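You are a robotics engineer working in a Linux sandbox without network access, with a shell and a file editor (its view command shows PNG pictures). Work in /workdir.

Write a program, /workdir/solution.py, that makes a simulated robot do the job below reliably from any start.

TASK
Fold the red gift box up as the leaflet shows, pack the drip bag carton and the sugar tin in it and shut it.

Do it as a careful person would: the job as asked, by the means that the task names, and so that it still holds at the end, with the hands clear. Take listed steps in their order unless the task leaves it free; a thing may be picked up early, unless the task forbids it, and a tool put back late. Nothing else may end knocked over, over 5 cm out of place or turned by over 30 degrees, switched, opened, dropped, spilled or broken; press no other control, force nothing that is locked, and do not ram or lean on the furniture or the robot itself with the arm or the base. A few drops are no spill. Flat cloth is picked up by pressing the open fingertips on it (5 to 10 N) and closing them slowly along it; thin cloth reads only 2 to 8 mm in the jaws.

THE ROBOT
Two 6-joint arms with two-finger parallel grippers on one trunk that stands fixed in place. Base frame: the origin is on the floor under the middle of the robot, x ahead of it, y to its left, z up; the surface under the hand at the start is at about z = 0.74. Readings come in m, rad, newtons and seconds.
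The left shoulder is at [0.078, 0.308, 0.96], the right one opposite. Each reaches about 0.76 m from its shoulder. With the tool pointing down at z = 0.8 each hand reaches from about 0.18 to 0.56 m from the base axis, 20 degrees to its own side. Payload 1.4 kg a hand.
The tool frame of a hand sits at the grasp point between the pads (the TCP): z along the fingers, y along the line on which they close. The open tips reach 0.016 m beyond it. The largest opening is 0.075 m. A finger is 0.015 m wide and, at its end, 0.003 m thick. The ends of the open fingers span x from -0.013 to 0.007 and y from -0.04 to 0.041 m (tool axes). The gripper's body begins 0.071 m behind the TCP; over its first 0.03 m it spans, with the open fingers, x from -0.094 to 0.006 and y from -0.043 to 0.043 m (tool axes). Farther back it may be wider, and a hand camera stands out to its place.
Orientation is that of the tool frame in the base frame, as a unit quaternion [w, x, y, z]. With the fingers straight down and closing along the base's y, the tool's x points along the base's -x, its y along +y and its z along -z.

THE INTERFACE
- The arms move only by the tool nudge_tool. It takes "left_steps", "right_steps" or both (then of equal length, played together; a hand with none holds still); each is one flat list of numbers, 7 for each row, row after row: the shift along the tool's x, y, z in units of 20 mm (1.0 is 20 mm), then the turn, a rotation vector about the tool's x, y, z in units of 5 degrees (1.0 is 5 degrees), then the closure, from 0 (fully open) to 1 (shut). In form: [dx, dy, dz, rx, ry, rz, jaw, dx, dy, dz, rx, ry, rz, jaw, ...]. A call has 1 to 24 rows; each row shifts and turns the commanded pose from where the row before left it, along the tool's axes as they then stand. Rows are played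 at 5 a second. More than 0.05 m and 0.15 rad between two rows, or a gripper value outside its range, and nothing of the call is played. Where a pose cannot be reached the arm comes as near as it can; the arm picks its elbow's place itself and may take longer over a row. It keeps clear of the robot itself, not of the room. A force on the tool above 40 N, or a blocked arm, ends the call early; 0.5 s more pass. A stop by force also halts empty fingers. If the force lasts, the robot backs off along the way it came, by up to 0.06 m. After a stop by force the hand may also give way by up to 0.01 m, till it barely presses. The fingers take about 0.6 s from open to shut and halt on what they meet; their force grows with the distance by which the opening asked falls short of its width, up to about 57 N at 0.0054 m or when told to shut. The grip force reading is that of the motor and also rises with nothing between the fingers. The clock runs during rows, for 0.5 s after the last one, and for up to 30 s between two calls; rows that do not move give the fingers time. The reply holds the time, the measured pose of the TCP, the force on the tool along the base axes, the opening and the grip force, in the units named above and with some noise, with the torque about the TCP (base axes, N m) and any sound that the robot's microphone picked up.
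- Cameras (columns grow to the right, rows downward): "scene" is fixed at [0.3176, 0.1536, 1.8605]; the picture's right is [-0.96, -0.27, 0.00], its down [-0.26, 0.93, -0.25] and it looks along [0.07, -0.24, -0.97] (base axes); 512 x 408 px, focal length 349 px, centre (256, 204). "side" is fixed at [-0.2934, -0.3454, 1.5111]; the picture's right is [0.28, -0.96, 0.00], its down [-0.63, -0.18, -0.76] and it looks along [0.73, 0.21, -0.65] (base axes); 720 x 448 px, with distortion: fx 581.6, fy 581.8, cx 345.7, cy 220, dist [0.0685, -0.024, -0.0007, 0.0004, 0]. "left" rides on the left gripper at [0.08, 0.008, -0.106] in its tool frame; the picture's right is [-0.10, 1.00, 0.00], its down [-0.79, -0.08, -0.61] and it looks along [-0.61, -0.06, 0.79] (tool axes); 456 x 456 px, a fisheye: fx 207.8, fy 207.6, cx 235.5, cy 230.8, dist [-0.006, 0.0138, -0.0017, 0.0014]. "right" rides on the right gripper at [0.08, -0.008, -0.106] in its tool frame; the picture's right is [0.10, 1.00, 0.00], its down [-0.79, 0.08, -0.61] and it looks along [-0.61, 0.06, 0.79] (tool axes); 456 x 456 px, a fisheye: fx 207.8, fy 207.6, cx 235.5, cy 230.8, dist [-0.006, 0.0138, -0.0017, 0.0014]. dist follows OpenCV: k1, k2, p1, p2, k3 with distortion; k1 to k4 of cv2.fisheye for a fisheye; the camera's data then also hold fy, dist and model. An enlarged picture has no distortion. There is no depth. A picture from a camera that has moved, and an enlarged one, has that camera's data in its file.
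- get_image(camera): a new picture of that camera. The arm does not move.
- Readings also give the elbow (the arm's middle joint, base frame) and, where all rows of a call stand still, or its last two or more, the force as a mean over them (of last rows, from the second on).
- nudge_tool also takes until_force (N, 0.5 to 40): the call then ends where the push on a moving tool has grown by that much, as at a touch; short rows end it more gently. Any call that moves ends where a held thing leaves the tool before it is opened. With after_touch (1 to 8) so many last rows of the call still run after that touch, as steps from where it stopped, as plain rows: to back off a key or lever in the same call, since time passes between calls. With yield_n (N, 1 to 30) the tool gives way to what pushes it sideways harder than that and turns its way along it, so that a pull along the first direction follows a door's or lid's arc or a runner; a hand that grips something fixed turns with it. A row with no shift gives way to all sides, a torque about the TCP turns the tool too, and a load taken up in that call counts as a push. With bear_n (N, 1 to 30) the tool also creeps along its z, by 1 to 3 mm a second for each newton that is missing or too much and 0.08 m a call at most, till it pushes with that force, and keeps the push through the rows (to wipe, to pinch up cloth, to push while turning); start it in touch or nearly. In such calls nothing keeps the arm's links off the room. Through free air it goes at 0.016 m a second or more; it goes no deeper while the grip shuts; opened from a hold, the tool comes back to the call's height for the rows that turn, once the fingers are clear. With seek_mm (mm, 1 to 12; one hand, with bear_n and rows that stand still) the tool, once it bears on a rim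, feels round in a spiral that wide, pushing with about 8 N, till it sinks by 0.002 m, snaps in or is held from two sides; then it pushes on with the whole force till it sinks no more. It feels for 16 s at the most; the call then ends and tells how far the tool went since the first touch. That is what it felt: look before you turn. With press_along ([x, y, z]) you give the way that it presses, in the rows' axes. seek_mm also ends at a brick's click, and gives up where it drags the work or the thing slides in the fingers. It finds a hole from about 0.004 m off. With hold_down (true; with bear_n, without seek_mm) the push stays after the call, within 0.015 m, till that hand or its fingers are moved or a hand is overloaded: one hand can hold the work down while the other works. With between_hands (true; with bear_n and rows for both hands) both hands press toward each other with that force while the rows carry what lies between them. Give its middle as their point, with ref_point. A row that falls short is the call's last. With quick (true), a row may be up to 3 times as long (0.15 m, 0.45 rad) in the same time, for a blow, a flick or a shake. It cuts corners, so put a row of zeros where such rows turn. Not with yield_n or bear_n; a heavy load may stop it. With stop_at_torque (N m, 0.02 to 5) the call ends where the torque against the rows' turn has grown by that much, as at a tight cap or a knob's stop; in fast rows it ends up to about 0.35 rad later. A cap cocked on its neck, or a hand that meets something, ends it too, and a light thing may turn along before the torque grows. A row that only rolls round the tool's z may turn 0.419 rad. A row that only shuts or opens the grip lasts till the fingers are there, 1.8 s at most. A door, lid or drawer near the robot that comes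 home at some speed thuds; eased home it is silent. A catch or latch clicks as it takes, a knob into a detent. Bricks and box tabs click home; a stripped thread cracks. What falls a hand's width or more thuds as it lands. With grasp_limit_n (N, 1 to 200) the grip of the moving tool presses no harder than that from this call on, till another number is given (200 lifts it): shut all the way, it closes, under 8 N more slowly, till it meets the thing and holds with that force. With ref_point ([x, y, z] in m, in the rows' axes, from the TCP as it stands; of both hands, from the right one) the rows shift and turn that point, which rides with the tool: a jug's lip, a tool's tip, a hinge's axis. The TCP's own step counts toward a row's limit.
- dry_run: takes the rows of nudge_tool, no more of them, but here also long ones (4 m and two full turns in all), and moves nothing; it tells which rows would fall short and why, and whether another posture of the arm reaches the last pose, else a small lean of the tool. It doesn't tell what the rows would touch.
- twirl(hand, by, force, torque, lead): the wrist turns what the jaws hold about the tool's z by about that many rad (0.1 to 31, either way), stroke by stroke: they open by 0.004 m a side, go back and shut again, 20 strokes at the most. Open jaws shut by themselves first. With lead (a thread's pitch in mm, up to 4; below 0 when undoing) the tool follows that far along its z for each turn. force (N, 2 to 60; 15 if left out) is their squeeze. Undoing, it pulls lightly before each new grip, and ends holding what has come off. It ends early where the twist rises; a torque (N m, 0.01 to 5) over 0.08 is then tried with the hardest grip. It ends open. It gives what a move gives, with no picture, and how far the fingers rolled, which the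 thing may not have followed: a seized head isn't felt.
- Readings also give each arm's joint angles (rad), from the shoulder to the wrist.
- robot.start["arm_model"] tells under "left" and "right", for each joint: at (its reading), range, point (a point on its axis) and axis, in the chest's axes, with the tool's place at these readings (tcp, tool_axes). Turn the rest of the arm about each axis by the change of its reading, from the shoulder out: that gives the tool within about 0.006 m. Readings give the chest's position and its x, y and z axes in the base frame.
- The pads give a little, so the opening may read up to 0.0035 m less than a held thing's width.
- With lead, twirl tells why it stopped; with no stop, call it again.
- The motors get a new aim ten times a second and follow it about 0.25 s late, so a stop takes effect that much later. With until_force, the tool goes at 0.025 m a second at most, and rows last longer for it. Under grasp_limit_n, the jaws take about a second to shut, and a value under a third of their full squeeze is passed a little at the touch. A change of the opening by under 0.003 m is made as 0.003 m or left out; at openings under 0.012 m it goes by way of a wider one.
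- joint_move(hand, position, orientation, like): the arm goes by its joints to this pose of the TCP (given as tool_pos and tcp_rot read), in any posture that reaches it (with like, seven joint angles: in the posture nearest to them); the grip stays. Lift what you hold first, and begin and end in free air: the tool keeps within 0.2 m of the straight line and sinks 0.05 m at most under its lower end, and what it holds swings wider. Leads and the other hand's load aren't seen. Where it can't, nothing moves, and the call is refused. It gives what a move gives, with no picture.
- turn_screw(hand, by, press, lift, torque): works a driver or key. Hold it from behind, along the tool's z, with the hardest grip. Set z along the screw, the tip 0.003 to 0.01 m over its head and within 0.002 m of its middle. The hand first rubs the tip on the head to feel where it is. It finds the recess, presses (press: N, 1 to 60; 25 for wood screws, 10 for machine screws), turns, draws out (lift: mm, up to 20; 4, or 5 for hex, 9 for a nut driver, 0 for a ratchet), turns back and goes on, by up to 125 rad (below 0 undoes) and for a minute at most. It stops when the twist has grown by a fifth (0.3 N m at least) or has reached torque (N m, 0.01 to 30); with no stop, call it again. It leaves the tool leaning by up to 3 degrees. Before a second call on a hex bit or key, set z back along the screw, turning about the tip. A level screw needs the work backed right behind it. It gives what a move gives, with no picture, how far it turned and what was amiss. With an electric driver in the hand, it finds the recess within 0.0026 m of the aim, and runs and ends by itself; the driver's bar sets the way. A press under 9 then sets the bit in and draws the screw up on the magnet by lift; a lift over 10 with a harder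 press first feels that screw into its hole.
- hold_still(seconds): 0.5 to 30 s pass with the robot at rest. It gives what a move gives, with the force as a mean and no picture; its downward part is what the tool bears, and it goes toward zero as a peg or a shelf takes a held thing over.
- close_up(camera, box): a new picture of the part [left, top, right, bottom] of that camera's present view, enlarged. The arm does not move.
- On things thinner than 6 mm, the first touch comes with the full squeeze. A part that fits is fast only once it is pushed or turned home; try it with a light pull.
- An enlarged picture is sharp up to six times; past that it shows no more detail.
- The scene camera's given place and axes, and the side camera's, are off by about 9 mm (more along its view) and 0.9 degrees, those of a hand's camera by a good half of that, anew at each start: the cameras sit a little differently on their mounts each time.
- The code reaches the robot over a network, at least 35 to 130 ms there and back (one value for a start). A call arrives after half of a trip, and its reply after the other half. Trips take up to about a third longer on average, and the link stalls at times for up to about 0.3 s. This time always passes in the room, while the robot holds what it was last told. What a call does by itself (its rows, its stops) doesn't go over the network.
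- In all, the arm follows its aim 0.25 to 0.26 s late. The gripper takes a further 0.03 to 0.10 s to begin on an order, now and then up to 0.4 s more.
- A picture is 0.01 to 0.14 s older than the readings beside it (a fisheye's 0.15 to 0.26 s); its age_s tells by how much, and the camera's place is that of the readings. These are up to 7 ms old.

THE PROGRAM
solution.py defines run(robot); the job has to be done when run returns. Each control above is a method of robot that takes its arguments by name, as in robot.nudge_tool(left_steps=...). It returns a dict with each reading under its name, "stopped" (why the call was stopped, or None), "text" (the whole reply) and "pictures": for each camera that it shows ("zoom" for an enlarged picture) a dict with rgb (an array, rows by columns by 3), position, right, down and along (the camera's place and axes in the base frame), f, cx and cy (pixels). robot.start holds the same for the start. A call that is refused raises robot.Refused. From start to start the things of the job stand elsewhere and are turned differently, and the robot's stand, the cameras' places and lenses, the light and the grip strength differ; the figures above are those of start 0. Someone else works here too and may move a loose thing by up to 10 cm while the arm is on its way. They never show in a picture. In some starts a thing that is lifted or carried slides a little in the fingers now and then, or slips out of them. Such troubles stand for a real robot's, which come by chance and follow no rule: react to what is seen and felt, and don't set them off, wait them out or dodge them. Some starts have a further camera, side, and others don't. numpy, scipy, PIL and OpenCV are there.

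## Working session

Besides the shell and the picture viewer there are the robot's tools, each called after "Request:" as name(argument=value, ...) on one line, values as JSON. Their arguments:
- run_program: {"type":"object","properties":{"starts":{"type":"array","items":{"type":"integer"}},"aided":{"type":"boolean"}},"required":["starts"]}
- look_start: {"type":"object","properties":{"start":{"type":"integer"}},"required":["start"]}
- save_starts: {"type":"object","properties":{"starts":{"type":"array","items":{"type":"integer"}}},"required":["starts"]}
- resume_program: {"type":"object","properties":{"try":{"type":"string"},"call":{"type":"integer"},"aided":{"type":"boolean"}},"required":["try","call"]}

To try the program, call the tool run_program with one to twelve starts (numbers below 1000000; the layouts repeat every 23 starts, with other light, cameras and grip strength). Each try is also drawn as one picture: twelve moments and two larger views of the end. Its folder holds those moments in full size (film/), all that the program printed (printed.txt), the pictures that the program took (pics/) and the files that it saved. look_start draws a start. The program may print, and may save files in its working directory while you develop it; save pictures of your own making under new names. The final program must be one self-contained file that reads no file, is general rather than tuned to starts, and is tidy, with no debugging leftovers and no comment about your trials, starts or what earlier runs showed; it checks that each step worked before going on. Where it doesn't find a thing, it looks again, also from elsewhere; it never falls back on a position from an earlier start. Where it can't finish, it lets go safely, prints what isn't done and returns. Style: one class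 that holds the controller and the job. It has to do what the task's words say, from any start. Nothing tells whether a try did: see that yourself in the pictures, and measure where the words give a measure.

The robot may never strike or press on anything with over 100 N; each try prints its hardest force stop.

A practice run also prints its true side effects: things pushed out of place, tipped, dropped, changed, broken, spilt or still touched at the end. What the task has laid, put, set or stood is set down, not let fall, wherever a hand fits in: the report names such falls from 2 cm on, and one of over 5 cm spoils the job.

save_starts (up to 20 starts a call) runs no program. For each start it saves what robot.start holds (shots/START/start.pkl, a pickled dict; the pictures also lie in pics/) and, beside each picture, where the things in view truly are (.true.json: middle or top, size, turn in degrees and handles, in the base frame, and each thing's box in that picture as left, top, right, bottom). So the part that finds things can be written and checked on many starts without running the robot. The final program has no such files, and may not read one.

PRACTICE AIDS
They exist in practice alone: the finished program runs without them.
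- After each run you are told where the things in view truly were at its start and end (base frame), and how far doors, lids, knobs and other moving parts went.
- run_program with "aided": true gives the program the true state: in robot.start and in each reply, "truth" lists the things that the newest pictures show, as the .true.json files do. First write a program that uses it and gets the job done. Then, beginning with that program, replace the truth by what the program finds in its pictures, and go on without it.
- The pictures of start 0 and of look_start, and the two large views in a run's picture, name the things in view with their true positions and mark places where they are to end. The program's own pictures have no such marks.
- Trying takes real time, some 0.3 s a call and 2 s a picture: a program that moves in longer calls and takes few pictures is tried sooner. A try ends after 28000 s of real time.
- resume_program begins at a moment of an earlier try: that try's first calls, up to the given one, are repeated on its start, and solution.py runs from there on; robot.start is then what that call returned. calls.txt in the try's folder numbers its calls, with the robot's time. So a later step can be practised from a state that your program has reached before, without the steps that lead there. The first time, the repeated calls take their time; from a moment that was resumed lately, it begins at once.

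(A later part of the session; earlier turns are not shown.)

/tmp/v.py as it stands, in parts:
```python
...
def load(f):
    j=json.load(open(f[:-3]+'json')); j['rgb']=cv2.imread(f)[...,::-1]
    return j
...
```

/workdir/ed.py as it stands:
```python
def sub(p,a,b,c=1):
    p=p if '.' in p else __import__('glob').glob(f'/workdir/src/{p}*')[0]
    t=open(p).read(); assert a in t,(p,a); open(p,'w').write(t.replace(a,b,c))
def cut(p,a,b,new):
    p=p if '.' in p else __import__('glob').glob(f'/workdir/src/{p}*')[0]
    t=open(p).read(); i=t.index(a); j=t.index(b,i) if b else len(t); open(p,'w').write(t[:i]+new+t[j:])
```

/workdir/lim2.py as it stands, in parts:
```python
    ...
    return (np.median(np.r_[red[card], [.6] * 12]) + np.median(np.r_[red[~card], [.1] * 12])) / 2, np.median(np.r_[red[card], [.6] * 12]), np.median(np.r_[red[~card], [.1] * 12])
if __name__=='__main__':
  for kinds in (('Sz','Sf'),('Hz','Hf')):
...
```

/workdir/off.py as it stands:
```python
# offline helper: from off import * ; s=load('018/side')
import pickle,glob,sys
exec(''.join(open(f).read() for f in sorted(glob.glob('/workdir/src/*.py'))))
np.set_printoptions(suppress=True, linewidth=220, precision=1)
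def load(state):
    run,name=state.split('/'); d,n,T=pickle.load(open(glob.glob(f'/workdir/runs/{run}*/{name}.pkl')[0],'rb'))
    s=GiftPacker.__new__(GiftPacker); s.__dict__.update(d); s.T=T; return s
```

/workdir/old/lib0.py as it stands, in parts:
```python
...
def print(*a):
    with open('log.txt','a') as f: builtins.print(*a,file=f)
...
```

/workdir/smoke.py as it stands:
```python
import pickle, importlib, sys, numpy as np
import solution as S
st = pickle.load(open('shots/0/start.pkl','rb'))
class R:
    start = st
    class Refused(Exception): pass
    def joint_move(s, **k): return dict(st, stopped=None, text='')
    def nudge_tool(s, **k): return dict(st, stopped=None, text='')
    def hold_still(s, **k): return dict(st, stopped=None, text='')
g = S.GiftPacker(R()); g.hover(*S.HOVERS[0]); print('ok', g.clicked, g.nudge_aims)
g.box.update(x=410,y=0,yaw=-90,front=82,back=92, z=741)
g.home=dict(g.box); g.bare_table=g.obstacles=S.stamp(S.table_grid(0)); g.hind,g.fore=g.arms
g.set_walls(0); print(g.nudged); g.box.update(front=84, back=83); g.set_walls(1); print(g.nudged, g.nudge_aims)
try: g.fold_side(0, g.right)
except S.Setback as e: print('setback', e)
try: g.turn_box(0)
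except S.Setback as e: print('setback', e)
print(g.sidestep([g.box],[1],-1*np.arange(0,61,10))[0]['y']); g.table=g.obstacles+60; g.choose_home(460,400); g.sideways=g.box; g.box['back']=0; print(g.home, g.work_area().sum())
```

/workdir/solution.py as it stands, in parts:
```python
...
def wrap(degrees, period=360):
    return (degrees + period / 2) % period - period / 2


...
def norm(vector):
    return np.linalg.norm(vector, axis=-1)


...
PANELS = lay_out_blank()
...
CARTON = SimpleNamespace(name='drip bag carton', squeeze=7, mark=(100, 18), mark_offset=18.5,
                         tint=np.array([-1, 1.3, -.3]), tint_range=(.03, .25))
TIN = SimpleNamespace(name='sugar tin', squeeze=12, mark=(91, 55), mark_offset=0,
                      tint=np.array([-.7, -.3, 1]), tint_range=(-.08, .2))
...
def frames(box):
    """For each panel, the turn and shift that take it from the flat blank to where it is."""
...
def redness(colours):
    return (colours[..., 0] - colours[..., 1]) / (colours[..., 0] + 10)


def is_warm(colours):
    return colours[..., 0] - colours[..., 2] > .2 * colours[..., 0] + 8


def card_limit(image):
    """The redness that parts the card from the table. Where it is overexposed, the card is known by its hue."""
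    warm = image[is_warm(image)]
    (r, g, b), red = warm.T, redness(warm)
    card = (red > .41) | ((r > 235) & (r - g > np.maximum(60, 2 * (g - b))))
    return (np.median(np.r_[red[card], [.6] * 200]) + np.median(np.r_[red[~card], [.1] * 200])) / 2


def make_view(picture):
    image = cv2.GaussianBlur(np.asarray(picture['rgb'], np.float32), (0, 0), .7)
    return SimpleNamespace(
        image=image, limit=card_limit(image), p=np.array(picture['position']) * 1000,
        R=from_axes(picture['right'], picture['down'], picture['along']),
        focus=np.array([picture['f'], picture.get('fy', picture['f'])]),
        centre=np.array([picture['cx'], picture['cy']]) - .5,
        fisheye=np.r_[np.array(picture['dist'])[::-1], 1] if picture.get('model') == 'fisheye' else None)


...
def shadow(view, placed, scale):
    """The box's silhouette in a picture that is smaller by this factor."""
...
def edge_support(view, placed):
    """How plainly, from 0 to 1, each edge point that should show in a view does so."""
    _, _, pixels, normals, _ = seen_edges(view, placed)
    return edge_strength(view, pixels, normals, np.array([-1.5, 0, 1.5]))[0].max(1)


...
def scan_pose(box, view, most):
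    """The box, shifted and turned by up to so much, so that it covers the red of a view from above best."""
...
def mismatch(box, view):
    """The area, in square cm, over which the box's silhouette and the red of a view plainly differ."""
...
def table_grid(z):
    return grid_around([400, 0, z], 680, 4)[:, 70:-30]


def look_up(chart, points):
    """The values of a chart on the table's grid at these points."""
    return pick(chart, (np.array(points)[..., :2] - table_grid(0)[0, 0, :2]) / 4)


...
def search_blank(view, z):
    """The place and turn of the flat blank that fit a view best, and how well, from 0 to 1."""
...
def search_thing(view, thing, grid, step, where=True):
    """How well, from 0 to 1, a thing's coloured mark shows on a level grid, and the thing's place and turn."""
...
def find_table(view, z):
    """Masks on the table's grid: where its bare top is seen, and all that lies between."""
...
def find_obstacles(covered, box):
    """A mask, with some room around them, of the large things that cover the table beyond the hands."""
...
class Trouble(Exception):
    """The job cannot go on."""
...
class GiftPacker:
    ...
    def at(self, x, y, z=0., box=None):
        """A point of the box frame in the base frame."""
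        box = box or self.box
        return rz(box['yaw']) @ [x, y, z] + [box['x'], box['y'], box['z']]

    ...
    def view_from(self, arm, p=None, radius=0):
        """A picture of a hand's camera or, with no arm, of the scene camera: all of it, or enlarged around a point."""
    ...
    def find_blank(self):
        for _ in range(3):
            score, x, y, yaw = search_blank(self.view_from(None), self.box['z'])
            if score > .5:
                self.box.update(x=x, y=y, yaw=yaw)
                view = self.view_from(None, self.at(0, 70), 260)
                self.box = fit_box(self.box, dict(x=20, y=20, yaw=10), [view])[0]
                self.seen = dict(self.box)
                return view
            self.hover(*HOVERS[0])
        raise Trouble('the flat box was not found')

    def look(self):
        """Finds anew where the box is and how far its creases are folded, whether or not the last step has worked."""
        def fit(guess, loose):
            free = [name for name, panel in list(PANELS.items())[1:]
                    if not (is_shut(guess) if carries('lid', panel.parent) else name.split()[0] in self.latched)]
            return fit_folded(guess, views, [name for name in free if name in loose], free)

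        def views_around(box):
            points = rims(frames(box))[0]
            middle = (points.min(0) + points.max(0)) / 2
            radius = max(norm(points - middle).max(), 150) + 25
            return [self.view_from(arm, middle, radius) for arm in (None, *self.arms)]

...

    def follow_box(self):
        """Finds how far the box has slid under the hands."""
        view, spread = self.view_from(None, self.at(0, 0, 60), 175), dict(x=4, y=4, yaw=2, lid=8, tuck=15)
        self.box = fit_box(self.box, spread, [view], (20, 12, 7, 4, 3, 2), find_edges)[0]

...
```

View /tmp/s.png

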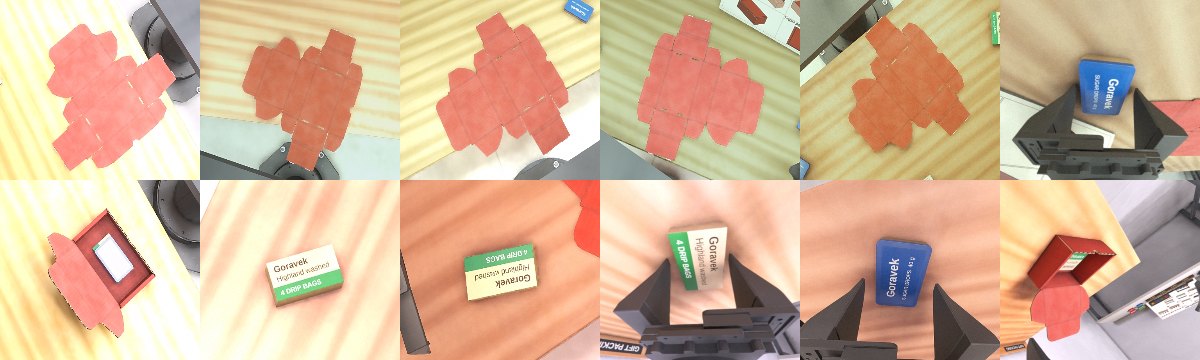

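```bash
cd /workdir && cat vs.py | head -20; cat > lim3.py <<'E'
import os; os.environ['OMP_NUM_THREADS']=os.environ['OPENBLAS_NUM_THREADS']='1'
from solution import *
import json,glob,pickle,sys
from multiprocessing import Pool
cv2.setNumThreads(1)
def pack(name,kind,v,box):
    m=shadow(v,frames(box),1); k=np.ones((5,5))
    lab=cv2.erode(m,k)-(1-cv2.dilate(m,k))
    return name,kind,v.image[::3,::3].round().astype(np.uint8),lab[::3,::3].astype(np.int8)
def one(f):
    if f.endswith('start.pkl'):
        s=pickle.load(open(f,'rb')); v=make_view(s['pictures']['scene'])
        v.limit=max(v.limit,np.median(redness(v.image)[is_warm(v.image)])+.13)
        _,x,y,yaw=search_blank(v,741.5)
        return [pack(f,'full',v,dict(dict.fromkeys(PANELS,0.),x=x,y=y,z=741.5,yaw=yaw))]
    views,guess,truth,*_=pickle.load(open(f,'rb')); o=[]
    for i,v in enumerate(views):
        v.image=cv2.GaussianBlur(cv2.imdecode(v.image,1).astype(np.float32),(0,0),.7)
        o.append(pack(f+str(i),'hand' if i else 'scene',v,truth))
    return o
if __name__=='__main__':
    fs=sorted(glob.glob('shots/*/start.pkl'))
    for r in ('077','082','092','094','097','109'):
        for d in sorted(glob.glob(f'runs/{r}_*')): fs+=sorted(glob.glob(d+'/look*.pkl'))[::5]
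    R=sum(Pool(2).map(one,fs),[]); pickle.dump(R,open('/tmp/lim3.pkl','wb')); print(len(R))
E
time python lim3.py
cat > lim4.py <<'E'
from solution import *
import pickle,collections
D=pickle.load(open('/tmp/lim3.pkl','rb')); N=22
def mid(red,card): return (np.median(np.r_[red[card], [.6] * N]) + np.median(np.r_[red[~card], [.1] * N])) / 2
def old(W):
    (r, g, b), red = W.T, redness(W)
    return mid(red,(red > .41) | ((r > 235) & (r - g > np.maximum(60, 2 * (g - b)))))
def fixed(W): red=redness(W); return mid(red,red>.42)
def pct(p,d,lo=.3,hi=.45):
    def f(W): red=redness(W); return mid(red,red>np.clip(np.percentile(np.r_[red,.1],p)+d,lo,hi))
    return f
def ratio(W):
    red=redness(W)
    return min([mid(red,red>T) for T in (.3,.38,.46)],key=lambda l:((abs(red-l)<.05).sum()+N)/((red>l+.05).sum()+1))
def below(W):
    red=redness(W); t=np.median(np.r_[red[red<.32],[.1]*N]); return mid(red,red>t+.22)
F=dict(old=old,fixed=fixed,p12=pct(12,.24),p25=pct(25,.22),ratio=ratio,below=below)
if __name__=='__main__':
  for cast in ((1,1,1),(1,.93,1),(.95,1.04,1),(1.2,1.2,1.2)):
    E=collections.defaultdict(list)
    for name,kind,im,lab in D:
        im=np.clip(im*np.float32(cast),0,255); w=is_warm(im); red=redness(im); a,b=red[(lab>0)&w],red[lab<0]
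        err=lambda l:(np.clip((l-a)/.08+.5,0,1).sum()+np.clip((b-l)/.08+.5,0,1).sum())/max(len(a),1)
        best=min(err(l) for l in np.arange(.16,.55,.04))
        for k,f in F.items(): E[k].append((err(f(im[w]))-best,name))
    print(cast)
    for k,e in E.items():
        v=np.array([x[0] for x in e]); print(f'  {k:6} mean {v.mean():.4f} >.05:{(v>.05).sum()} >.2:{(v>.2).sum()}',[(round(float(a),2),n[5:].replace('start','').replace('.pkl','')) for a,n in sorted(e)[-3:]])
E
time python lim4.py
```

```text
from off import *
import copy
def loadlook(f):
    views,guess,truth,goal=pickle.load(open(f,'rb'))[:4]
    for v in views: v.raw=cv2.imdecode(v.image,1); v.image=cv2.GaussianBlur(v.raw.astype(np.float32),(0,0),.7)
    return views,guess,truth,goal
def sheet(rows,h=300,name='m0.png'):
    rows=[np.hstack([cv2.resize(i,(i.shape[1]*h//i.shape[0],h),interpolation=cv2.INTER_AREA) for i in r]) for r in rows]
    w=max(r.shape[1] for r in rows); cv2.imwrite(name,np.vstack([np.pad(r,((0,0),(0,w-r.shape[1]),(0,0))) for r in rows])[...,::-1])
949
(1, 1, 1)
  old    mean 0.0100 >.05:13 >.2:1 [(0.18, '109_206/look061'), (0.18, '109_206/look111'), (0.22, '/8/')]
  fixed  mean 0.0107 >.05:14 >.2:2 [(0.18, '109_206/look111'), (0.47, '094_120/look012'), (0.58, '092_99/look010')]
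  p12    mean 0.0106 >.05:13 >.2:3 [(0.21, '109_206/look161'), (0.21, '109_206/look061'), (0.23, '109_206/look111')]
  p25    mean 0.0105 >.05:13 >.2:2 [(0.18, '109_206/look161'), (0.21, '109_206/look061'), (0.23, '109_206/look111')]
  ratio  mean 0.0095 >.05:9 >.2:1 [(0.14, '109_206/look011'), (0.17, '109_206/look111'), (0.21, '109_206/look061')]
  below  mean 0.0104 >.05:13 >.2:2 [(0.16, '109_206/look161'), (0.21, '109_206/look061'), (0.22, '109_206/look111')]
(1, 0.93, 1)
  old    mean 0.0569 >.05:33 >.2:26 [(3.1, '092_110/look112'), (3.67, '092_110/look061'), (4.51, '/21/')]
  fixed  mean 0.0120 >.05:12 >.2:1 [(0.18, '109_206/look061'), (0.18, '109_206/look111'), (2.05, '/8/')]
  p12    mean 0.0103 >.05:13 >.2:2 [(0.19, '109_206/look161'), (0.21, '109_206/look061'), (0.23, '109_206/look111')]
  p25    mean 0.0102 >.05:13 >.2:2 [(0.16, '109_206/look011'), (0.21, '109_206/look061'), (0.22, '109_206/look111')]
  ratio  mean 0.0145 >.05:9 >.2:2 [(0.18, '109_206/look111'), (0.23, '109_206/look061'), (5.03, '/8/')]
  below  mean 0.0099 >.05:9 >.2:2 [(0.15, '109_206/look011'), (0.2, '109_206/look111'), (0.2, '109_206/look061')]
(0.95, 1.04, 1)
  old    mean 0.0140 >.05:21 >.2:7 [(0.41, '082_43/look160'), (0.7, '082_43/look010'), (1.0, '094_120/look010')]
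  fixed  mean 0.0169 >.05:26 >.2:10 [(0.98, '094_120/look012'), (1.0, '094_120/look010'), (1.0, '092_99/look010')]
  p12    mean 0.0103 >.05:7 >.2:1 [(0.18, '109_206/look011'), (0.19, '109_206/look061'), (0.2, '109_206/look111')]
  p25    mean 0.0103 >.05:7 >.2:1 [(0.18, '109_206/look011'), (0.19, '109_206/look061'), (0.2, '109_206/look111')]
  ratio  mean 0.0092 >.05:7 >.2:0 [(0.14, '109_206/look011'), (0.15, '109_206/look111'), (0.19, '109_206/look061')]
  below  mean 0.0116 >.05:11 >.2:3 [(0.2, '109_206/look061'), (0.22, '109_206/look111'), (1.0, '092_99/look010')]
(1.2, 1.2, 1.2)
  old    mean 0.0309 >.05:102 >.2:20 [(1.78, '097_141/look211'), (1.82, '/8/'), (3.53, '092_110/look111')]
  fixed  mean 0.0245 >.05:82 >.2:20 [(0.71, '082_45/look012'), (0.93, '094_120/look012'), (0.99, '092_99/look010')]
  p12    mean 0.0257 >.05:107 >.2:22 [(0.59, '/5013/'), (0.85, '094_120/look012'), (0.99, '092_99/look010')]
  p25    mean 0.0270 >.05:109 >.2:24 [(0.59, '/5013/'), (0.93, '094_120/look012'), (0.99, '092_99/look010')]
  ratio  mean 0.0166 >.05:50 >.2:10 [(0.41, '097_144/look162'), (0.93, '094_120/look012'), (0.99, '092_99/look010')]
  below  mean 0.0275 >.05:113 >.2:26 [(0.42, '109_194/look062'), (0.93, '094_120/look012'), (0.99, '092_99/look010')]
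real	0m23.864s
user	0m28.432s
sys	0m0.651s

real	0m13.202s
user	0m12.979s
sys	0m0.379s
```

```bash
cd /workdir && python - <<'E'
s=open('lim4.py').read()
s=s.replace("F=dict(old=old,fixed=fixed,p12=pct(12,.24),p25=pct(25,.22),ratio=ratio,below=below)",'''def valley(w,r,lo=.3):
    def f(W):
        red=redness(W); l=pct(12,.24,lo)(W)
        return min(l+np.linspace(-r,r,7),key=lambda l:np.exp(-((red-l)/w)**2).sum())
    return f
F=dict(p12=pct(12,.24),p12l=pct(12,.24,.24),v66=valley(.06,.06),v89=valley(.08,.09),v86l=valley(.08,.06,.24))''').replace('[-3:]','[-2:]')
open('lim4.py','w').write(s)
E
python lim4.py
```

```text
(1, 1, 1)
  p12    mean 0.0106 >.05:13 >.2:3 [(0.21, '109_206/look061'), (0.23, '109_206/look111')]
  p12l   mean 0.0107 >.05:13 >.2:3 [(0.22, '109_206/look061'), (0.24, '109_206/look111')]
  v66    mean 0.0075 >.05:12 >.2:0 [(0.07, '109_204/look062'), (0.08, '094_135/look210')]
  v89    mean 0.0077 >.05:10 >.2:1 [(0.07, '094_135/look210'), (0.36, '/22/')]
  v86l   mean 0.0075 >.05:7 >.2:0 [(0.07, '109_206/look061'), (0.07, '094_135/look210')]
(1, 0.93, 1)
  p12    mean 0.0103 >.05:13 >.2:2 [(0.21, '109_206/look061'), (0.23, '109_206/look111')]
  p12l   mean 0.0103 >.05:13 >.2:2 [(0.21, '109_206/look061'), (0.23, '109_206/look111')]
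  v66    mean 0.0070 >.05:7 >.2:0 [(0.06, '109_198/look210'), (0.08, '094_135/look210')]
  v89    mean 0.0077 >.05:10 >.2:2 [(0.31, '/5011/'), (0.4, '/22/')]
  v86l   mean 0.0071 >.05:6 >.2:0 [(0.06, '094_135/look210'), (0.09, '/22/')]
(0.95, 1.04, 1)
  p12    mean 0.0103 >.05:7 >.2:1 [(0.19, '109_206/look061'), (0.2, '109_206/look111')]
  p12l   mean 0.0107 >.05:10 >.2:3 [(0.21, '109_206/look161'), (0.23, '109_206/look111')]
  v66    mean 0.0078 >.05:9 >.2:0 [(0.1, '/13/'), (0.11, '097_130/look211')]
  v89    mean 0.0076 >.05:7 >.2:0 [(0.08, '/13/'), (0.11, '097_130/look211')]
  v86l   mean 0.0078 >.05:4 >.2:0 [(0.09, '/13/'), (0.11, '097_130/look211')]
(1.2, 1.2, 1.2)
  p12    mean 0.0257 >.05:107 >.2:22 [(0.85, '094_120/look012'), (0.99, '092_99/look010')]
  p12l   mean 0.0329 >.05:125 >.2:29 [(1.68, '/5013/'), (1.8, '092_105/look061')]
  v66    mean 0.0118 >.05:22 >.2:8 [(0.96, '109_201/look010'), (0.99, '092_99/look010')]
  v89    mean 0.0128 >.05:21 >.2:10 [(0.99, '092_99/look010'), (1.0, '109_201/look010')]
  v86l   mean 0.0137 >.05:24 >.2:10 [(0.96, '109_201/look010'), (0.99, '092_99/look010')]
```

```bash
cd /workdir && python - <<'E'
from ed import *
cut('d_','def card_limit','def make_view','''def card_limit(image):
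    """The redness that parts the card from the table: a rare one, about midway between theirs."""
    red = np.r_[redness(image[is_warm(image)][::9]), [.1, .6] * 22]
    card = red > np.clip(np.percentile(red, 12) + .24, .3, .45)
    middle = (np.median(red[card]) + np.median(red[~card])) / 2
    return min(middle + np.linspace(-.06, .06, 7), key=lambda limit: np.exp(-((red - limit) / .06) ** 2).sum())


''')
cut('f_','''        for _ in range(3):
            views = views_around''','    def follow_box','''        findings = []
        for _ in range(3):
            views = views_around(guesses[0])
            _, box = max((fit(guess, loose) for guess in guesses), key=lambda result: result[0])
            odd = mismatch(box, views[0])
            findings.append((edge_support(views[0], frames(box)).mean(), odd, box))
            if odd < 5:
                break
            overview = self.view_from(None, self.at(0, 0), 450)
            guesses, loose = [scan_pose(guess, overview, 90) for guess in (box, self.box, self.seen)], PANELS
        support, odd, box = max(findings, key=lambda finding: finding[0] - finding[1] / 100)
        if odd > 60 and support < .55:
            raise Trouble('the box was not found')
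        self.box, self.seen = box, dict(box)

''')
E
./mk
cat > tl.py <<'E'
import os; os.environ['OMP_NUM_THREADS']=os.environ['OPENBLAS_NUM_THREADS']='1'
from solution import *
import glob,pickle,sys,copy
from multiprocessing import Pool
cv2.setNumThreads(1)
def short(n): return ''.join(w[0] for w in n.split()).upper() if ' ' in n else n
class Stop(Exception): pass
def one(f):
    views,guess,truth,goal,seen=pickle.load(open(f,'rb')); res=[]
    for v in views: v.image=cv2.GaussianBlur(cv2.imdecode(v.image,1).astype(np.float32),(0,0),.7)
    for new in (0,1):
        if new:
            for v in views: v.limit=card_limit(v.image)
        s=GiftPacker.__new__(GiftPacker); s.box,s.seen,s.arms=dict(guess),dict(seen),[1,2]; s.wait=lambda t:0; n=[0]
        s.latched={sd for sd in ('left','right') if truth[sd+' outer']>86 and truth[sd+' top']>80}
        def vf(arm,p,r): n[0]+=1; return copy.copy(views[arm or 0])
        s.view_from=vf
        try: s.look()
        except Trouble: n[0]=99
        o=f'views={n[0]} ' if n[0]>3 else ''
        o+=' '.join(f'{short(k)}={s.box[k]:.0f}/{truth[k]:.0f}' for k in truth if abs(wrap(s.box[k] - truth[k])) > dict(x=3.5, y=3.5, yaw=2, front=3, back=3, lid=4).get(k, 25 if k[-3:] in ('top', 'ner') else 12 if 'wing' in k else 7))
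        res.append((o,[abs(wrap(s.box[k]-truth[k])) for k in ('x','y','yaw','front','back','lid','tuck')]))
    return f,res
fs=[f for pat in sys.argv[2:] for f in sorted(glob.glob(f'runs/{pat}*/look*.pkl'))][::int(sys.argv[1])]
R=Pool(2).map(one,fs); print(len(R),'flagged old/new',[sum(bool(r[i][0]) for _,r in R) for i in (0,1)])
for i in (0,1): print(np.mean([r[i][1] for _,r in R],0).round(2))
for f,r in R:
    if bool(r[0][0])!=bool(r[1][0]) or 'views' in r[1][0]: print(f[5:-4],'|',r[0][0][:50],'|',r[1][0][:50])
E
time python tl.py 5 094 097 109
```

```text
152 flagged old/new [2, 1]
[0.54 0.45 0.3  0.45 0.63 0.87 1.02]
[0.55 0.44 0.3  0.44 0.63 0.83 1.03]
094_start135/look21 | lid=85/91 | 
real	6m33.254s
user	11m56.199s
sys	0m0.677s
```

Request:
save_starts(starts=[5020,5021,5022,5023,5024,5025,5026,5027,5028,5029,5030,5031,5032,5033,5034,5035,5036,5037,5038,5039])

```text
shots/5020: start.pkl, pics/000_scene.true.json, pics/000_right.true.json, pics/000_left.true.json, pics/000_side.true.json
shots/5021: start.pkl, pics/000_scene.true.json, pics/000_right.true.json, pics/000_left.true.json, pics/000_side.true.json
shots/5022: start.pkl, pics/000_scene.true.json, pics/000_right.true.json, pics/000_left.true.json, pics/000_side.true.json
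shots/5023: start.pkl, pics/000_scene.true.json, pics/000_right.true.json, pics/000_left.true.json, pics/000_side.true.json
shots/5024: start.pkl, pics/000_scene.true.json, pics/000_right.true.json, pics/000_left.true.json, pics/000_side.true.json
shots/5025: start.pkl, pics/000_scene.true.json, pics/000_right.true.json, pics/000_left.true.json, pics/000_side.true.json
shots/5026: start.pkl, pics/000_scene.true.json, pics/000_right.true.json, pics/000_left.true.json, pics/000_side.true.json
shots/5027: start.pkl, pics/000_scene.true.json, pics/000_right.true.json, pics/000_left.true.json, pics/000_side.true.json
shots/5028: start.pkl, pics/000_scene.true.json, pics/000_right.true.json, pics/000_left.true.json, pics/000_side.true.json
shots/5029: start.pkl, pics/000_scene.true.json, pics/000_right.true.json, pics/000_left.true.json, pics/000_side.true.json
shots/5030: start.pkl, pics/000_scene.true.json, pics/000_right.true.json, pics/000_left.true.json, pics/000_side.true.json
shots/5031: start.pkl, pics/000_scene.true.json, pics/000_right.true.json, pics/000_left.true.json, pics/000_side.true.json
shots/5032: start.pkl, pics/000_scene.true.json, pics/000_right.true.json, pics/000_left.true.json, pics/000_side.true.json
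shots/5033: start.pkl, pics/000_scene.true.json, pics/000_right.true.json, pics/000_left.true.json, pics/000_side.true.json
shots/5034: start.pkl, pics/000_scene.true.json, pics/000_right.true.json, pics/000_left.true.json, pics/000_side.true.json
shots/5035: start.pkl, pics/000_scene.true.json, pics/000_right.true.json, pics/000_left.true.json, pics/000_side.true.json
shots/5036: start.pkl, pics/000_scene.true.json, pics/000_right.true.json, pics/000_left.true.json, pics/000_side.true.json
shots/5037: start.pkl, pics/000_scene.true.json, pics/000_right.true.json, pics/000_left.true.json, pics/000_side.true.json
shots/5038: start.pkl, pics/000_scene.true.json, pics/000_right.true.json, pics/000_left.true.json, pics/000_side.true.json
shots/5039: start.pkl, pics/000_scene.true.json, pics/000_right.true.json, pics/000_left.true.json, pics/000_side.true.json
```

Request:
save_starts(starts=[5040,5041,5042,5043,5044,5045,5046,5047,5048,5049,5050,5051,5052,5053,5054,5055,5056,5057,5058,5059])

```text
shots/5040: start.pkl, pics/000_scene.true.json, pics/000_right.true.json, pics/000_left.true.json, pics/000_side.true.json
shots/5041: start.pkl, pics/000_scene.true.json, pics/000_right.true.json, pics/000_left.true.json, pics/000_side.true.json
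shots/5042: start.pkl, pics/000_scene.true.json, pics/000_right.true.json, pics/000_left.true.json, pics/000_side.true.json
shots/5043: start.pkl, pics/000_scene.true.json, pics/000_right.true.json, pics/000_left.true.json, pics/000_side.true.json
shots/5044: start.pkl, pics/000_scene.true.json, pics/000_right.true.json, pics/000_left.true.json, pics/000_side.true.json
shots/5045: start.pkl, pics/000_scene.true.json, pics/000_right.true.json, pics/000_left.true.json, pics/000_side.true.json
shots/5046: start.pkl, pics/000_scene.true.json, pics/000_right.true.json, pics/000_left.true.json, pics/000_side.true.json
shots/5047: start.pkl, pics/000_scene.true.json, pics/000_right.true.json, pics/000_left.true.json, pics/000_side.true.json
shots/5048: start.pkl, pics/000_scene.true.json, pics/000_right.true.json, pics/000_left.true.json, pics/000_side.true.json
shots/5049: start.pkl, pics/000_scene.true.json, pics/000_right.true.json, pics/000_left.true.json, pics/000_side.true.json
shots/5050: start.pkl, pics/000_scene.true.json, pics/000_right.true.json, pics/000_left.true.json, pics/000_side.true.json
shots/5051: start.pkl, pics/000_scene.true.json, pics/000_right.true.json, pics/000_left.true.json, pics/000_side.true.json
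shots/5052: start.pkl, pics/000_scene.true.json, pics/000_right.true.json, pics/000_left.true.json, pics/000_side.true.json
shots/5053: start.pkl, pics/000_scene.true.json, pics/000_right.true.json, pics/000_left.true.json, pics/000_side.true.json
shots/5054: start.pkl, pics/000_scene.true.json, pics/000_right.true.json, pics/000_left.true.json, pics/000_side.true.json
shots/5055: start.pkl, pics/000_scene.true.json, pics/000_right.true.json, pics/000_left.true.json, pics/000_side.true.json
shots/5056: start.pkl, pics/000_scene.true.json, pics/000_right.true.json, pics/000_left.true.json, pics/000_side.true.json
shots/5057: start.pkl, pics/000_scene.true.json, pics/000_right.true.json, pics/000_left.true.json, pics/000_side.true.json
shots/5058: start.pkl, pics/000_scene.true.json, pics/000_right.true.json, pics/000_left.true.json, pics/000_side.true.json
shots/5059: start.pkl, pics/000_scene.true.json, pics/000_right.true.json, pics/000_left.true.json, pics/000_side.true.json
```

Request:
save_starts(starts=[5060,5061,5062,5063,5064,5065,5066,5067,5068,5069,5070,5071,5072,5073,5074,5075,5076,41,241,99])

```text
shots/5060: start.pkl, pics/000_scene.true.json, pics/000_right.true.json, pics/000_left.true.json, pics/000_side.true.json
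shots/5061: start.pkl, pics/000_scene.true.json, pics/000_right.true.json, pics/000_left.true.json, pics/000_side.true.json
shots/5062: start.pkl, pics/000_scene.true.json, pics/000_right.true.json, pics/000_left.true.json, pics/000_side.true.json
shots/5063: start.pkl, pics/000_scene.true.json, pics/000_right.true.json, pics/000_left.true.json, pics/000_side.true.json
shots/5064: start.pkl, pics/000_scene.true.json, pics/000_right.true.json, pics/000_left.true.json, pics/000_side.true.json
shots/5065: start.pkl, pics/000_scene.true.json, pics/000_right.true.json, pics/000_left.true.json, pics/000_side.true.json
shots/5066: start.pkl, pics/000_scene.true.json, pics/000_right.true.json, pics/000_left.true.json, pics/000_side.true.json
shots/5067: start.pkl, pics/000_scene.true.json, pics/000_right.true.json, pics/000_left.true.json, pics/000_side.true.json
shots/5068: start.pkl, pics/000_scene.true.json, pics/000_right.true.json, pics/000_left.true.json, pics/000_side.true.json
shots/5069: start.pkl, pics/000_scene.true.json, pics/000_right.true.json, pics/000_left.true.json, pics/000_side.true.json
shots/5070: start.pkl, pics/000_scene.true.json, pics/000_right.true.json, pics/000_left.true.json, pics/000_side.true.json
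shots/5071: start.pkl, pics/000_scene.true.json, pics/000_right.true.json, pics/000_left.true.json, pics/000_side.true.json
shots/5072: start.pkl, pics/000_scene.true.json, pics/000_right.true.json, pics/000_left.true.json, pics/000_side.true.json
shots/5073: start.pkl, pics/000_scene.true.json, pics/000_right.true.json, pics/000_left.true.json, pics/000_side.true.json
shots/5074: start.pkl, pics/000_scene.true.json, pics/000_right.true.json, pics/000_left.true.json, pics/000_side.true.json
shots/5075: start.pkl, pics/000_scene.true.json, pics/000_right.true.json, pics/000_left.true.json, pics/000_side.true.json
shots/5076: start.pkl, pics/000_scene.true.json, pics/000_right.true.json, pics/000_left.true.json, pics/000_side.true.json
shots/41: start.pkl, pics/000_scene.true.json, pics/000_right.true.json, pics/000_left.true.json, pics/000_side.true.json
shots/241: start.pkl, pics/000_scene.true.json, pics/000_right.true.json, pics/000_left.true.json, pics/000_side.true.json
shots/99: start.pkl, pics/000_scene.true.json, pics/000_right.true.json, pics/000_left.true.json, pics/000_side.true.json
```

```bash
cd /workdir && cat src/j_pack.py; grep -n "CARTON\s*=\|TIN\s*=" -A2 src/c_box.py
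```

```text
    # ------------------------------------------------------------ the carton and the tin

    def spot(self, thing, arm, p):
        """Looks closely for a thing around a point. Tells whether it is there."""
        for _ in range(3):
            view = self.view_from(arm, p, 85 if arm else 120)
            score, found, yaw = search_thing(view, thing, grid_around(p, 120, 2), 3)
            if score > .62 and norm(found - p) < 45:
                self.places[thing.name] = found, yaw
                return True
            if score < .4 or norm(found - p) < 45:
                break
            p = found
        return False

    def find_thing(self, thing):
        """Finds a thing on the table, from above or else through the hands' cameras, moving them if need be."""
        for place in HOVERS:
            self.hover(*place)
            self.wait(.5)
            for arm in (None, *self.arms):
                score, p, _ = search_thing(self.view_from(arm), thing, table_grid(self.box['z'] + THING_HEIGHT), 9,
                                           self.table > 8)
                if score > .45 and self.spot(thing, arm, p):
                    return
        raise Trouble(f'the {thing.name} was not found')

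    def nearest_arm(self, thing):
        return self.left if self.places[thing.name][0][1] > 0 else self.right

    def margin(self, arm, p, R):
        """How many degrees the joints keep from their limits at a pose; below zero if it is out of reach."""
        q, miss = solve(arm, p, R)
        q = q - arm.errors[:6]
        room = min((p + R @ point)[0] - radius for point, radius in HAND_BULK) - MOUNT_FRONT
        return min(np.degrees(np.minimum(q - arm.low, arm.high - q).min()) - 2 - miss, room / 2)

    def choose_grip(self, arm, places, leans):
        """For each place and turn of a thing, the turn of a hand that holds it across; and the joints' margin."""
        def best_turn(p, yaw, lean):
            turns = [tool(camera, camera, lean) for camera in (yaw, yaw + 180)]
            margins = [min(self.margin(arm, p + height * UP, R) for height in (0, 70)) for R in turns]
            return turns[np.argmax(margins)], max(margins)

        options = [list(zip(*[best_turn(*place, lean) for place in places])) for lean in leans]
        scores = [min(15, *margins) - abs(lean) / 5 for (_, margins), lean in zip(options, leans)]
        turns, margins = options[np.argmax(scores)]
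        return turns, min(margins)

    def take(self, arm, thing, goal, leans):
        """Lifts a thing just off the table. Gives the turn of the hand that will lay it as the goal asks."""
        def grip():
            p, yaw = self.places[thing.name]
            p = np.array([*p[:2], self.box['z'] + 5])
            turns, margin = self.choose_grip(arm, [(p, yaw), goal], leans)
            if margin < -4:
                raise Setback(f'the {thing.name} is out of reach')
            return p, *turns

        p, first, _ = grip()
        self.move(arm, *self.over(arm, p, first, WIDE, 70), way(rest=3))
        if not self.spot(thing, arm, self.places[thing.name][0]):
            raise Setback(f'the {thing.name} is no longer there')
        p, first, last = grip()
        self.move(arm, way(p + 70 * UP, first))
        for height, step in ((25, 30), (0, 6)):
            self.move(arm, way(p + height * UP, step=step, rest=1))
            there = self.spot(thing, arm, p + 13 * UP)
            if not there or (abs((self.places[thing.name][0] - p)[:2] @ first[:2, :2]) > [15, 8]).any():
                raise Setback(f'the {thing.name} has moved')
        if self.felt(arm)[2] > p[2] + 8:
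            raise Setback(f'a finger has landed on the {thing.name}')
        self.settle(arm)
        self.move(arm, way(opening=62), way(opening=0, rest=8), grasp_limit_n=thing.squeeze)
        self.carry(arm, thing, way(arm.p + 14 * UP, step=6))
        return last

    def carry(self, arm, thing, *points):
        for point in points:
            self.move(arm, point)
            if not 48 < self.gap(arm) < 60:
                raise Setback(f'the {thing.name} is not in the fingers')

    def set_down(self, arm, thing, p):
        self.carry(arm, thing, way(p + 12 * UP, step=12))
        self.move(arm, way(p, force=-2 * UP, step=4), way(rest=2), way(opening=64, rest=4))
        self.move(arm, way(step=10), way(arm.p + 85 * UP, step=12), grasp_limit_n=200)
        self.places[thing.name] = p + 13 * UP, azimuth(arm.R[:, 0])

    def work_area(self):
        """A mask on the table's grid of where the card or the hands are yet to sweep low over the table."""
        x, y = self.home['x'], self.hind.sign * 290
        areas = [laid(oblong(400, 560), x, 0, 0), laid(oblong(500, 400), x, 0, 0), laid(oblong(130, 180), x, y, 0)]
        for pose in self.route(self.sideways) if self.box['back'] < 45 else ():
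            areas += laid_blank(pose, 1.1)
        return stamp(table_grid(0), *areas)

    def is_handy(self, thing):
        """Whether a thing is out of the way, and can be taken so that it will lie lengthwise in the box."""
        p, yaw = self.places[thing.name]
        places = [(p - 13 * UP, yaw), (self.at(0, 0, 8, self.home), self.home['yaw'])]
        covered = stamp(table_grid(0), laid(oblong(*THING_OUTLINE), *p[:2], yaw))
        in_the_way = not self.latched and (covered * self.work_area()).sum() > covered.sum() / 25
        return not in_the_way and self.choose_grip(self.nearest_arm(thing), places, PACKING_LEANS)[1] > 0

    def put_aside(self, attempt, thing):
        arm, (p, yaw), grid = self.nearest_arm(thing), self.places[thing.name], table_grid(self.box['z'] + 5)
        free = np.maximum(self.bare_table, stamp(grid, laid(oblong(130, 85), *p[:2], yaw))) > self.work_area()
        room = 4 * cv2.distanceTransform(free.astype(np.uint8), cv2.DIST_L2, 5)
        distance = norm((grid - arm.points[0])[..., :2])
        strain = np.maximum(abs(distance - 400) - 70, 350 - grid[..., 0]).clip(0)
        cost = 30 * (75 - room).clip(0) + strain ** 2 / 8 + norm(grid - p)
        goal = grid.reshape(-1, 3)[cost.argmin()]
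        yaw = azimuth(goal - arm.points[0]) + np.clip(wrap(yaw - azimuth(goal - arm.points[0]), 180), -45, 45)
        self.carry(arm, thing, way(goal + 14 * UP, self.take(arm, thing, (goal, yaw), range(-20, 61, 5)), step=15))
        self.set_down(arm, thing, goal)

    def put_in(self, attempt, thing, level):
        arm, goal = self.nearest_arm(thing), self.at(0, 2, HALF + 6.5 + level)
        last = self.take(arm, thing, (goal, self.box['yaw']), PACKING_LEANS)
        self.carry(arm, thing, way(self.beside(arm, 260, 15, 19), last, step=20),
                   way(self.beside(arm, 170, -5, 84), step=15), way(self.at(0, 0, 84), step=15))
        self.set_down(arm, thing, goal)

    def is_packed(self, thing):
        p, yaw = self.places[thing.name]
        corners = laid(oblong(*THING_OUTLINE), *self.in_box_frame(p)[:2], yaw - self.box['yaw'])
        return (abs(corners) < [90, 60]).all()
81:CARTON = SimpleNamespace(name='drip bag carton', squeeze=7, mark=(100, 18), mark_offset=18.5,
82-                         tint=np.array([-1, 1.3, -.3]), tint_range=(.03, .25))
83:TIN = SimpleNamespace(name='sugar tin', squeeze=12, mark=(91, 55), mark_offset=0,
84-                      tint=np.array([-.7, -.3, 1]), tint_range=(-.08, .2))
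85-THING_OUTLINE, THING_HEIGHT = (100, 55), 18
```

```bash
cd /workdir && cat > ts.py <<'E'
import os; os.environ['OMP_NUM_THREADS']=os.environ['OPENBLAS_NUM_THREADS']='1'
from solution import *
import glob,pickle,json,collections
from multiprocessing import Pool
cv2.setNumThreads(1)
def one(n):
    s=pickle.load(open(f'shots/{n}/start.pkl','rb')); v=make_view(s['pictures']['scene'])
    T={t['name']:t for f in glob.glob(f'shots/{n}/pics/*.true.json') for t in json.load(open(f))['things']}
    b=T['red gift box']; z=b['centre'][2]*1000; sc,x,y,yaw=search_blank(v,z)
    bare,whole=find_table(v,z); box=dict(x=x,y=y,yaw=yaw); tab=4*cv2.distanceTransform(whole,cv2.DIST_L2,5)
    o=dict(n=n,lim=v.limit,blank=sc,be=norm(np.array([x,y])-np.array(b['centre'][:2])*1000)+abs(wrap(yaw-b['yaw'])),bare=bare.sum()/1000,whole=whole.sum()/1000,obst=find_obstacles(whole>bare,box).sum()/1000,edge=float(look_up(tab,[[(400,0)]])[0,0]))
    for th in (CARTON,TIN):
        sc,p,_=search_thing(v,th,table_grid(z+18),9,tab>8); k=th.name[-3:]
        o[k]=sc*(1 if th.name in T and norm(p[:2]-np.array(T[th.name]['centre'][:2])*1000)<90 else -1)
    return o
R=Pool(2).map(one,sorted(map(int,os.listdir('shots')))); L=collections.defaultdict(list)
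for o in R: L[o['n']%23].append(o)
for l,v in sorted(L.items()):
    print(l,' '.join(f"{k} {min(o[k] for o in v):.{d}f}..{max(o[k] for o in v):.{d}f}" for k,d in (('blank',2),('be',0),('bare',0),('whole',0),('obst',1),('edge',0),('ton',2),('tin',2))))
pickle.dump(R,open('/tmp/ts.pkl','wb'))
E
time python ts.py
```

```text
0 blank 0.84..0.93 be 10..26 bare 26..30 whole 36..46 obst 2.0..7.1 edge 109..130 ton 0.61..0.78 tin -0.50..0.89
1 blank 0.63..0.92 be 16..22 bare 31..34 whole 47..50 obst 6.3..7.3 edge 111..140 ton 0.67..0.82 tin 0.86..0.89
2 blank 0.57..0.92 be 6..13 bare 24..30 whole 40..56 obst 9.5..17.7 edge 144..212 ton 0.23..0.65 tin -0.48..0.91
3 blank 0.64..0.88 be 14..24 bare 23..37 whole 31..56 obst 0.0..8.7 edge 142..212 ton 0.64..0.75 tin -0.40..0.90
4 blank 0.82..0.93 be 18..19 bare 19..32 whole 31..55 obst 7.1..15.0 edge 156..194 ton -0.43..0.66 tin 0.62..0.89
5 blank 0.73..0.86 be 12..20 bare 26..36 whole 38..50 obst 3.4..4.2 edge 82..106 ton 0.34..0.74 tin 0.87..0.90
6 blank 0.66..0.83 be 9..30 bare 29..33 whole 41..47 obst 5.3..6.9 edge 48..76 ton 0.47..0.82 tin 0.87..0.90
7 blank 0.68..0.94 be 12..30 bare 23..35 whole 31..48 obst 2.0..7.6 edge 82..144 ton -0.17..0.86 tin -0.50..0.91
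8 blank 0.78..0.88 be 9..27 bare 31..37 whole 45..51 obst 6.0..7.3 edge 52..115 ton 0.43..0.74 tin 0.82..0.92
9 blank 0.56..0.87 be 12..29 bare 27..34 whole 41..50 obst 6.8..10.0 edge 36..130 ton -0.39..0.75 tin 0.85..0.88
10 blank 0.66..0.90 be 3..22 bare 27..34 whole 43..52 obst 6.4..16.6 edge 99..212 ton -0.00..0.69 tin -0.51..0.87
11 blank 0.51..0.92 be 6..31 bare 24..32 whole 39..48 obst 3.1..12.5 edge 72..128 ton 0.48..0.75 tin -0.58..0.90
12 blank 0.74..0.93 be 16..30 bare 22..33 whole 36..49 obst 6.7..7.9 edge 127..180 ton -0.49..0.84 tin -0.55..0.87
13 blank 0.62..0.96 be 6..29 bare 25..34 whole 41..49 obst 3.9..9.6 edge 144..165 ton -0.45..0.87 tin 0.78..0.92
14 blank 0.71..0.95 be 6..26 bare 29..32 whole 41..44 obst 4.0..5.1 edge 30..39 ton 0.55..0.76 tin 0.86..0.92
15 blank 0.64..0.83 be 10..29 bare 27..36 whole 43..51 obst 4.6..12.0 edge 154..226 ton 0.29..0.81 tin -0.61..0.90
16 blank 0.77..0.95 be 9..24 bare 31..37 whole 47..51 obst 5.3..9.7 edge 112..140 ton -0.28..0.78 tin 0.80..0.89
17 blank 0.74..0.90 be 13..41 bare 26..33 whole 40..46 obst 5.4..9.3 edge 52..88 ton -0.43..0.77 tin 0.85..0.92
18 blank 0.60..0.88 be 5..16 bare 30..38 whole 49..54 obst 7.2..8.6 edge 154..202 ton -0.41..0.78 tin 0.86..0.92
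19 blank 0.80..0.94 be 10..35 bare 29..32 whole 42..44 obst 4.9..6.2 edge 48..59 ton 0.67..0.79 tin 0.86..0.92
20 blank 0.55..0.89 be 4..18 bare 25..33 whole 45..49 obst 5.9..10.3 edge 134..219 ton -0.05..0.80 tin -0.58..0.88
21 blank 0.66..0.95 be 12..18 bare 29..34 whole 43..52 obst 6.6..10.1 edge 112..216 ton 0.70..0.75 tin 0.73..0.90
22 blank 0.61..0.85 be 12..35 bare 30..35 whole 46..48 obst 5.9..8.6 edge 72..112 ton 0.51..0.72 tin 0.80..0.90
real	1m1.773s
user	1m58.115s
sys	0m1.383s
```

```bash
cd /workdir && ./mk && python smoke.py | tail -2; python unused.py; awk 'length>120' solution.py; cp -r src old/src_121; cp solution.py old/solution_121.py
```

```text
0
{'x': np.float64(400.0), 'y': 0, 'z': 741, 'yaw': -90} 18173.0
unused ['__init__']
undefined set()
no attr set()
```

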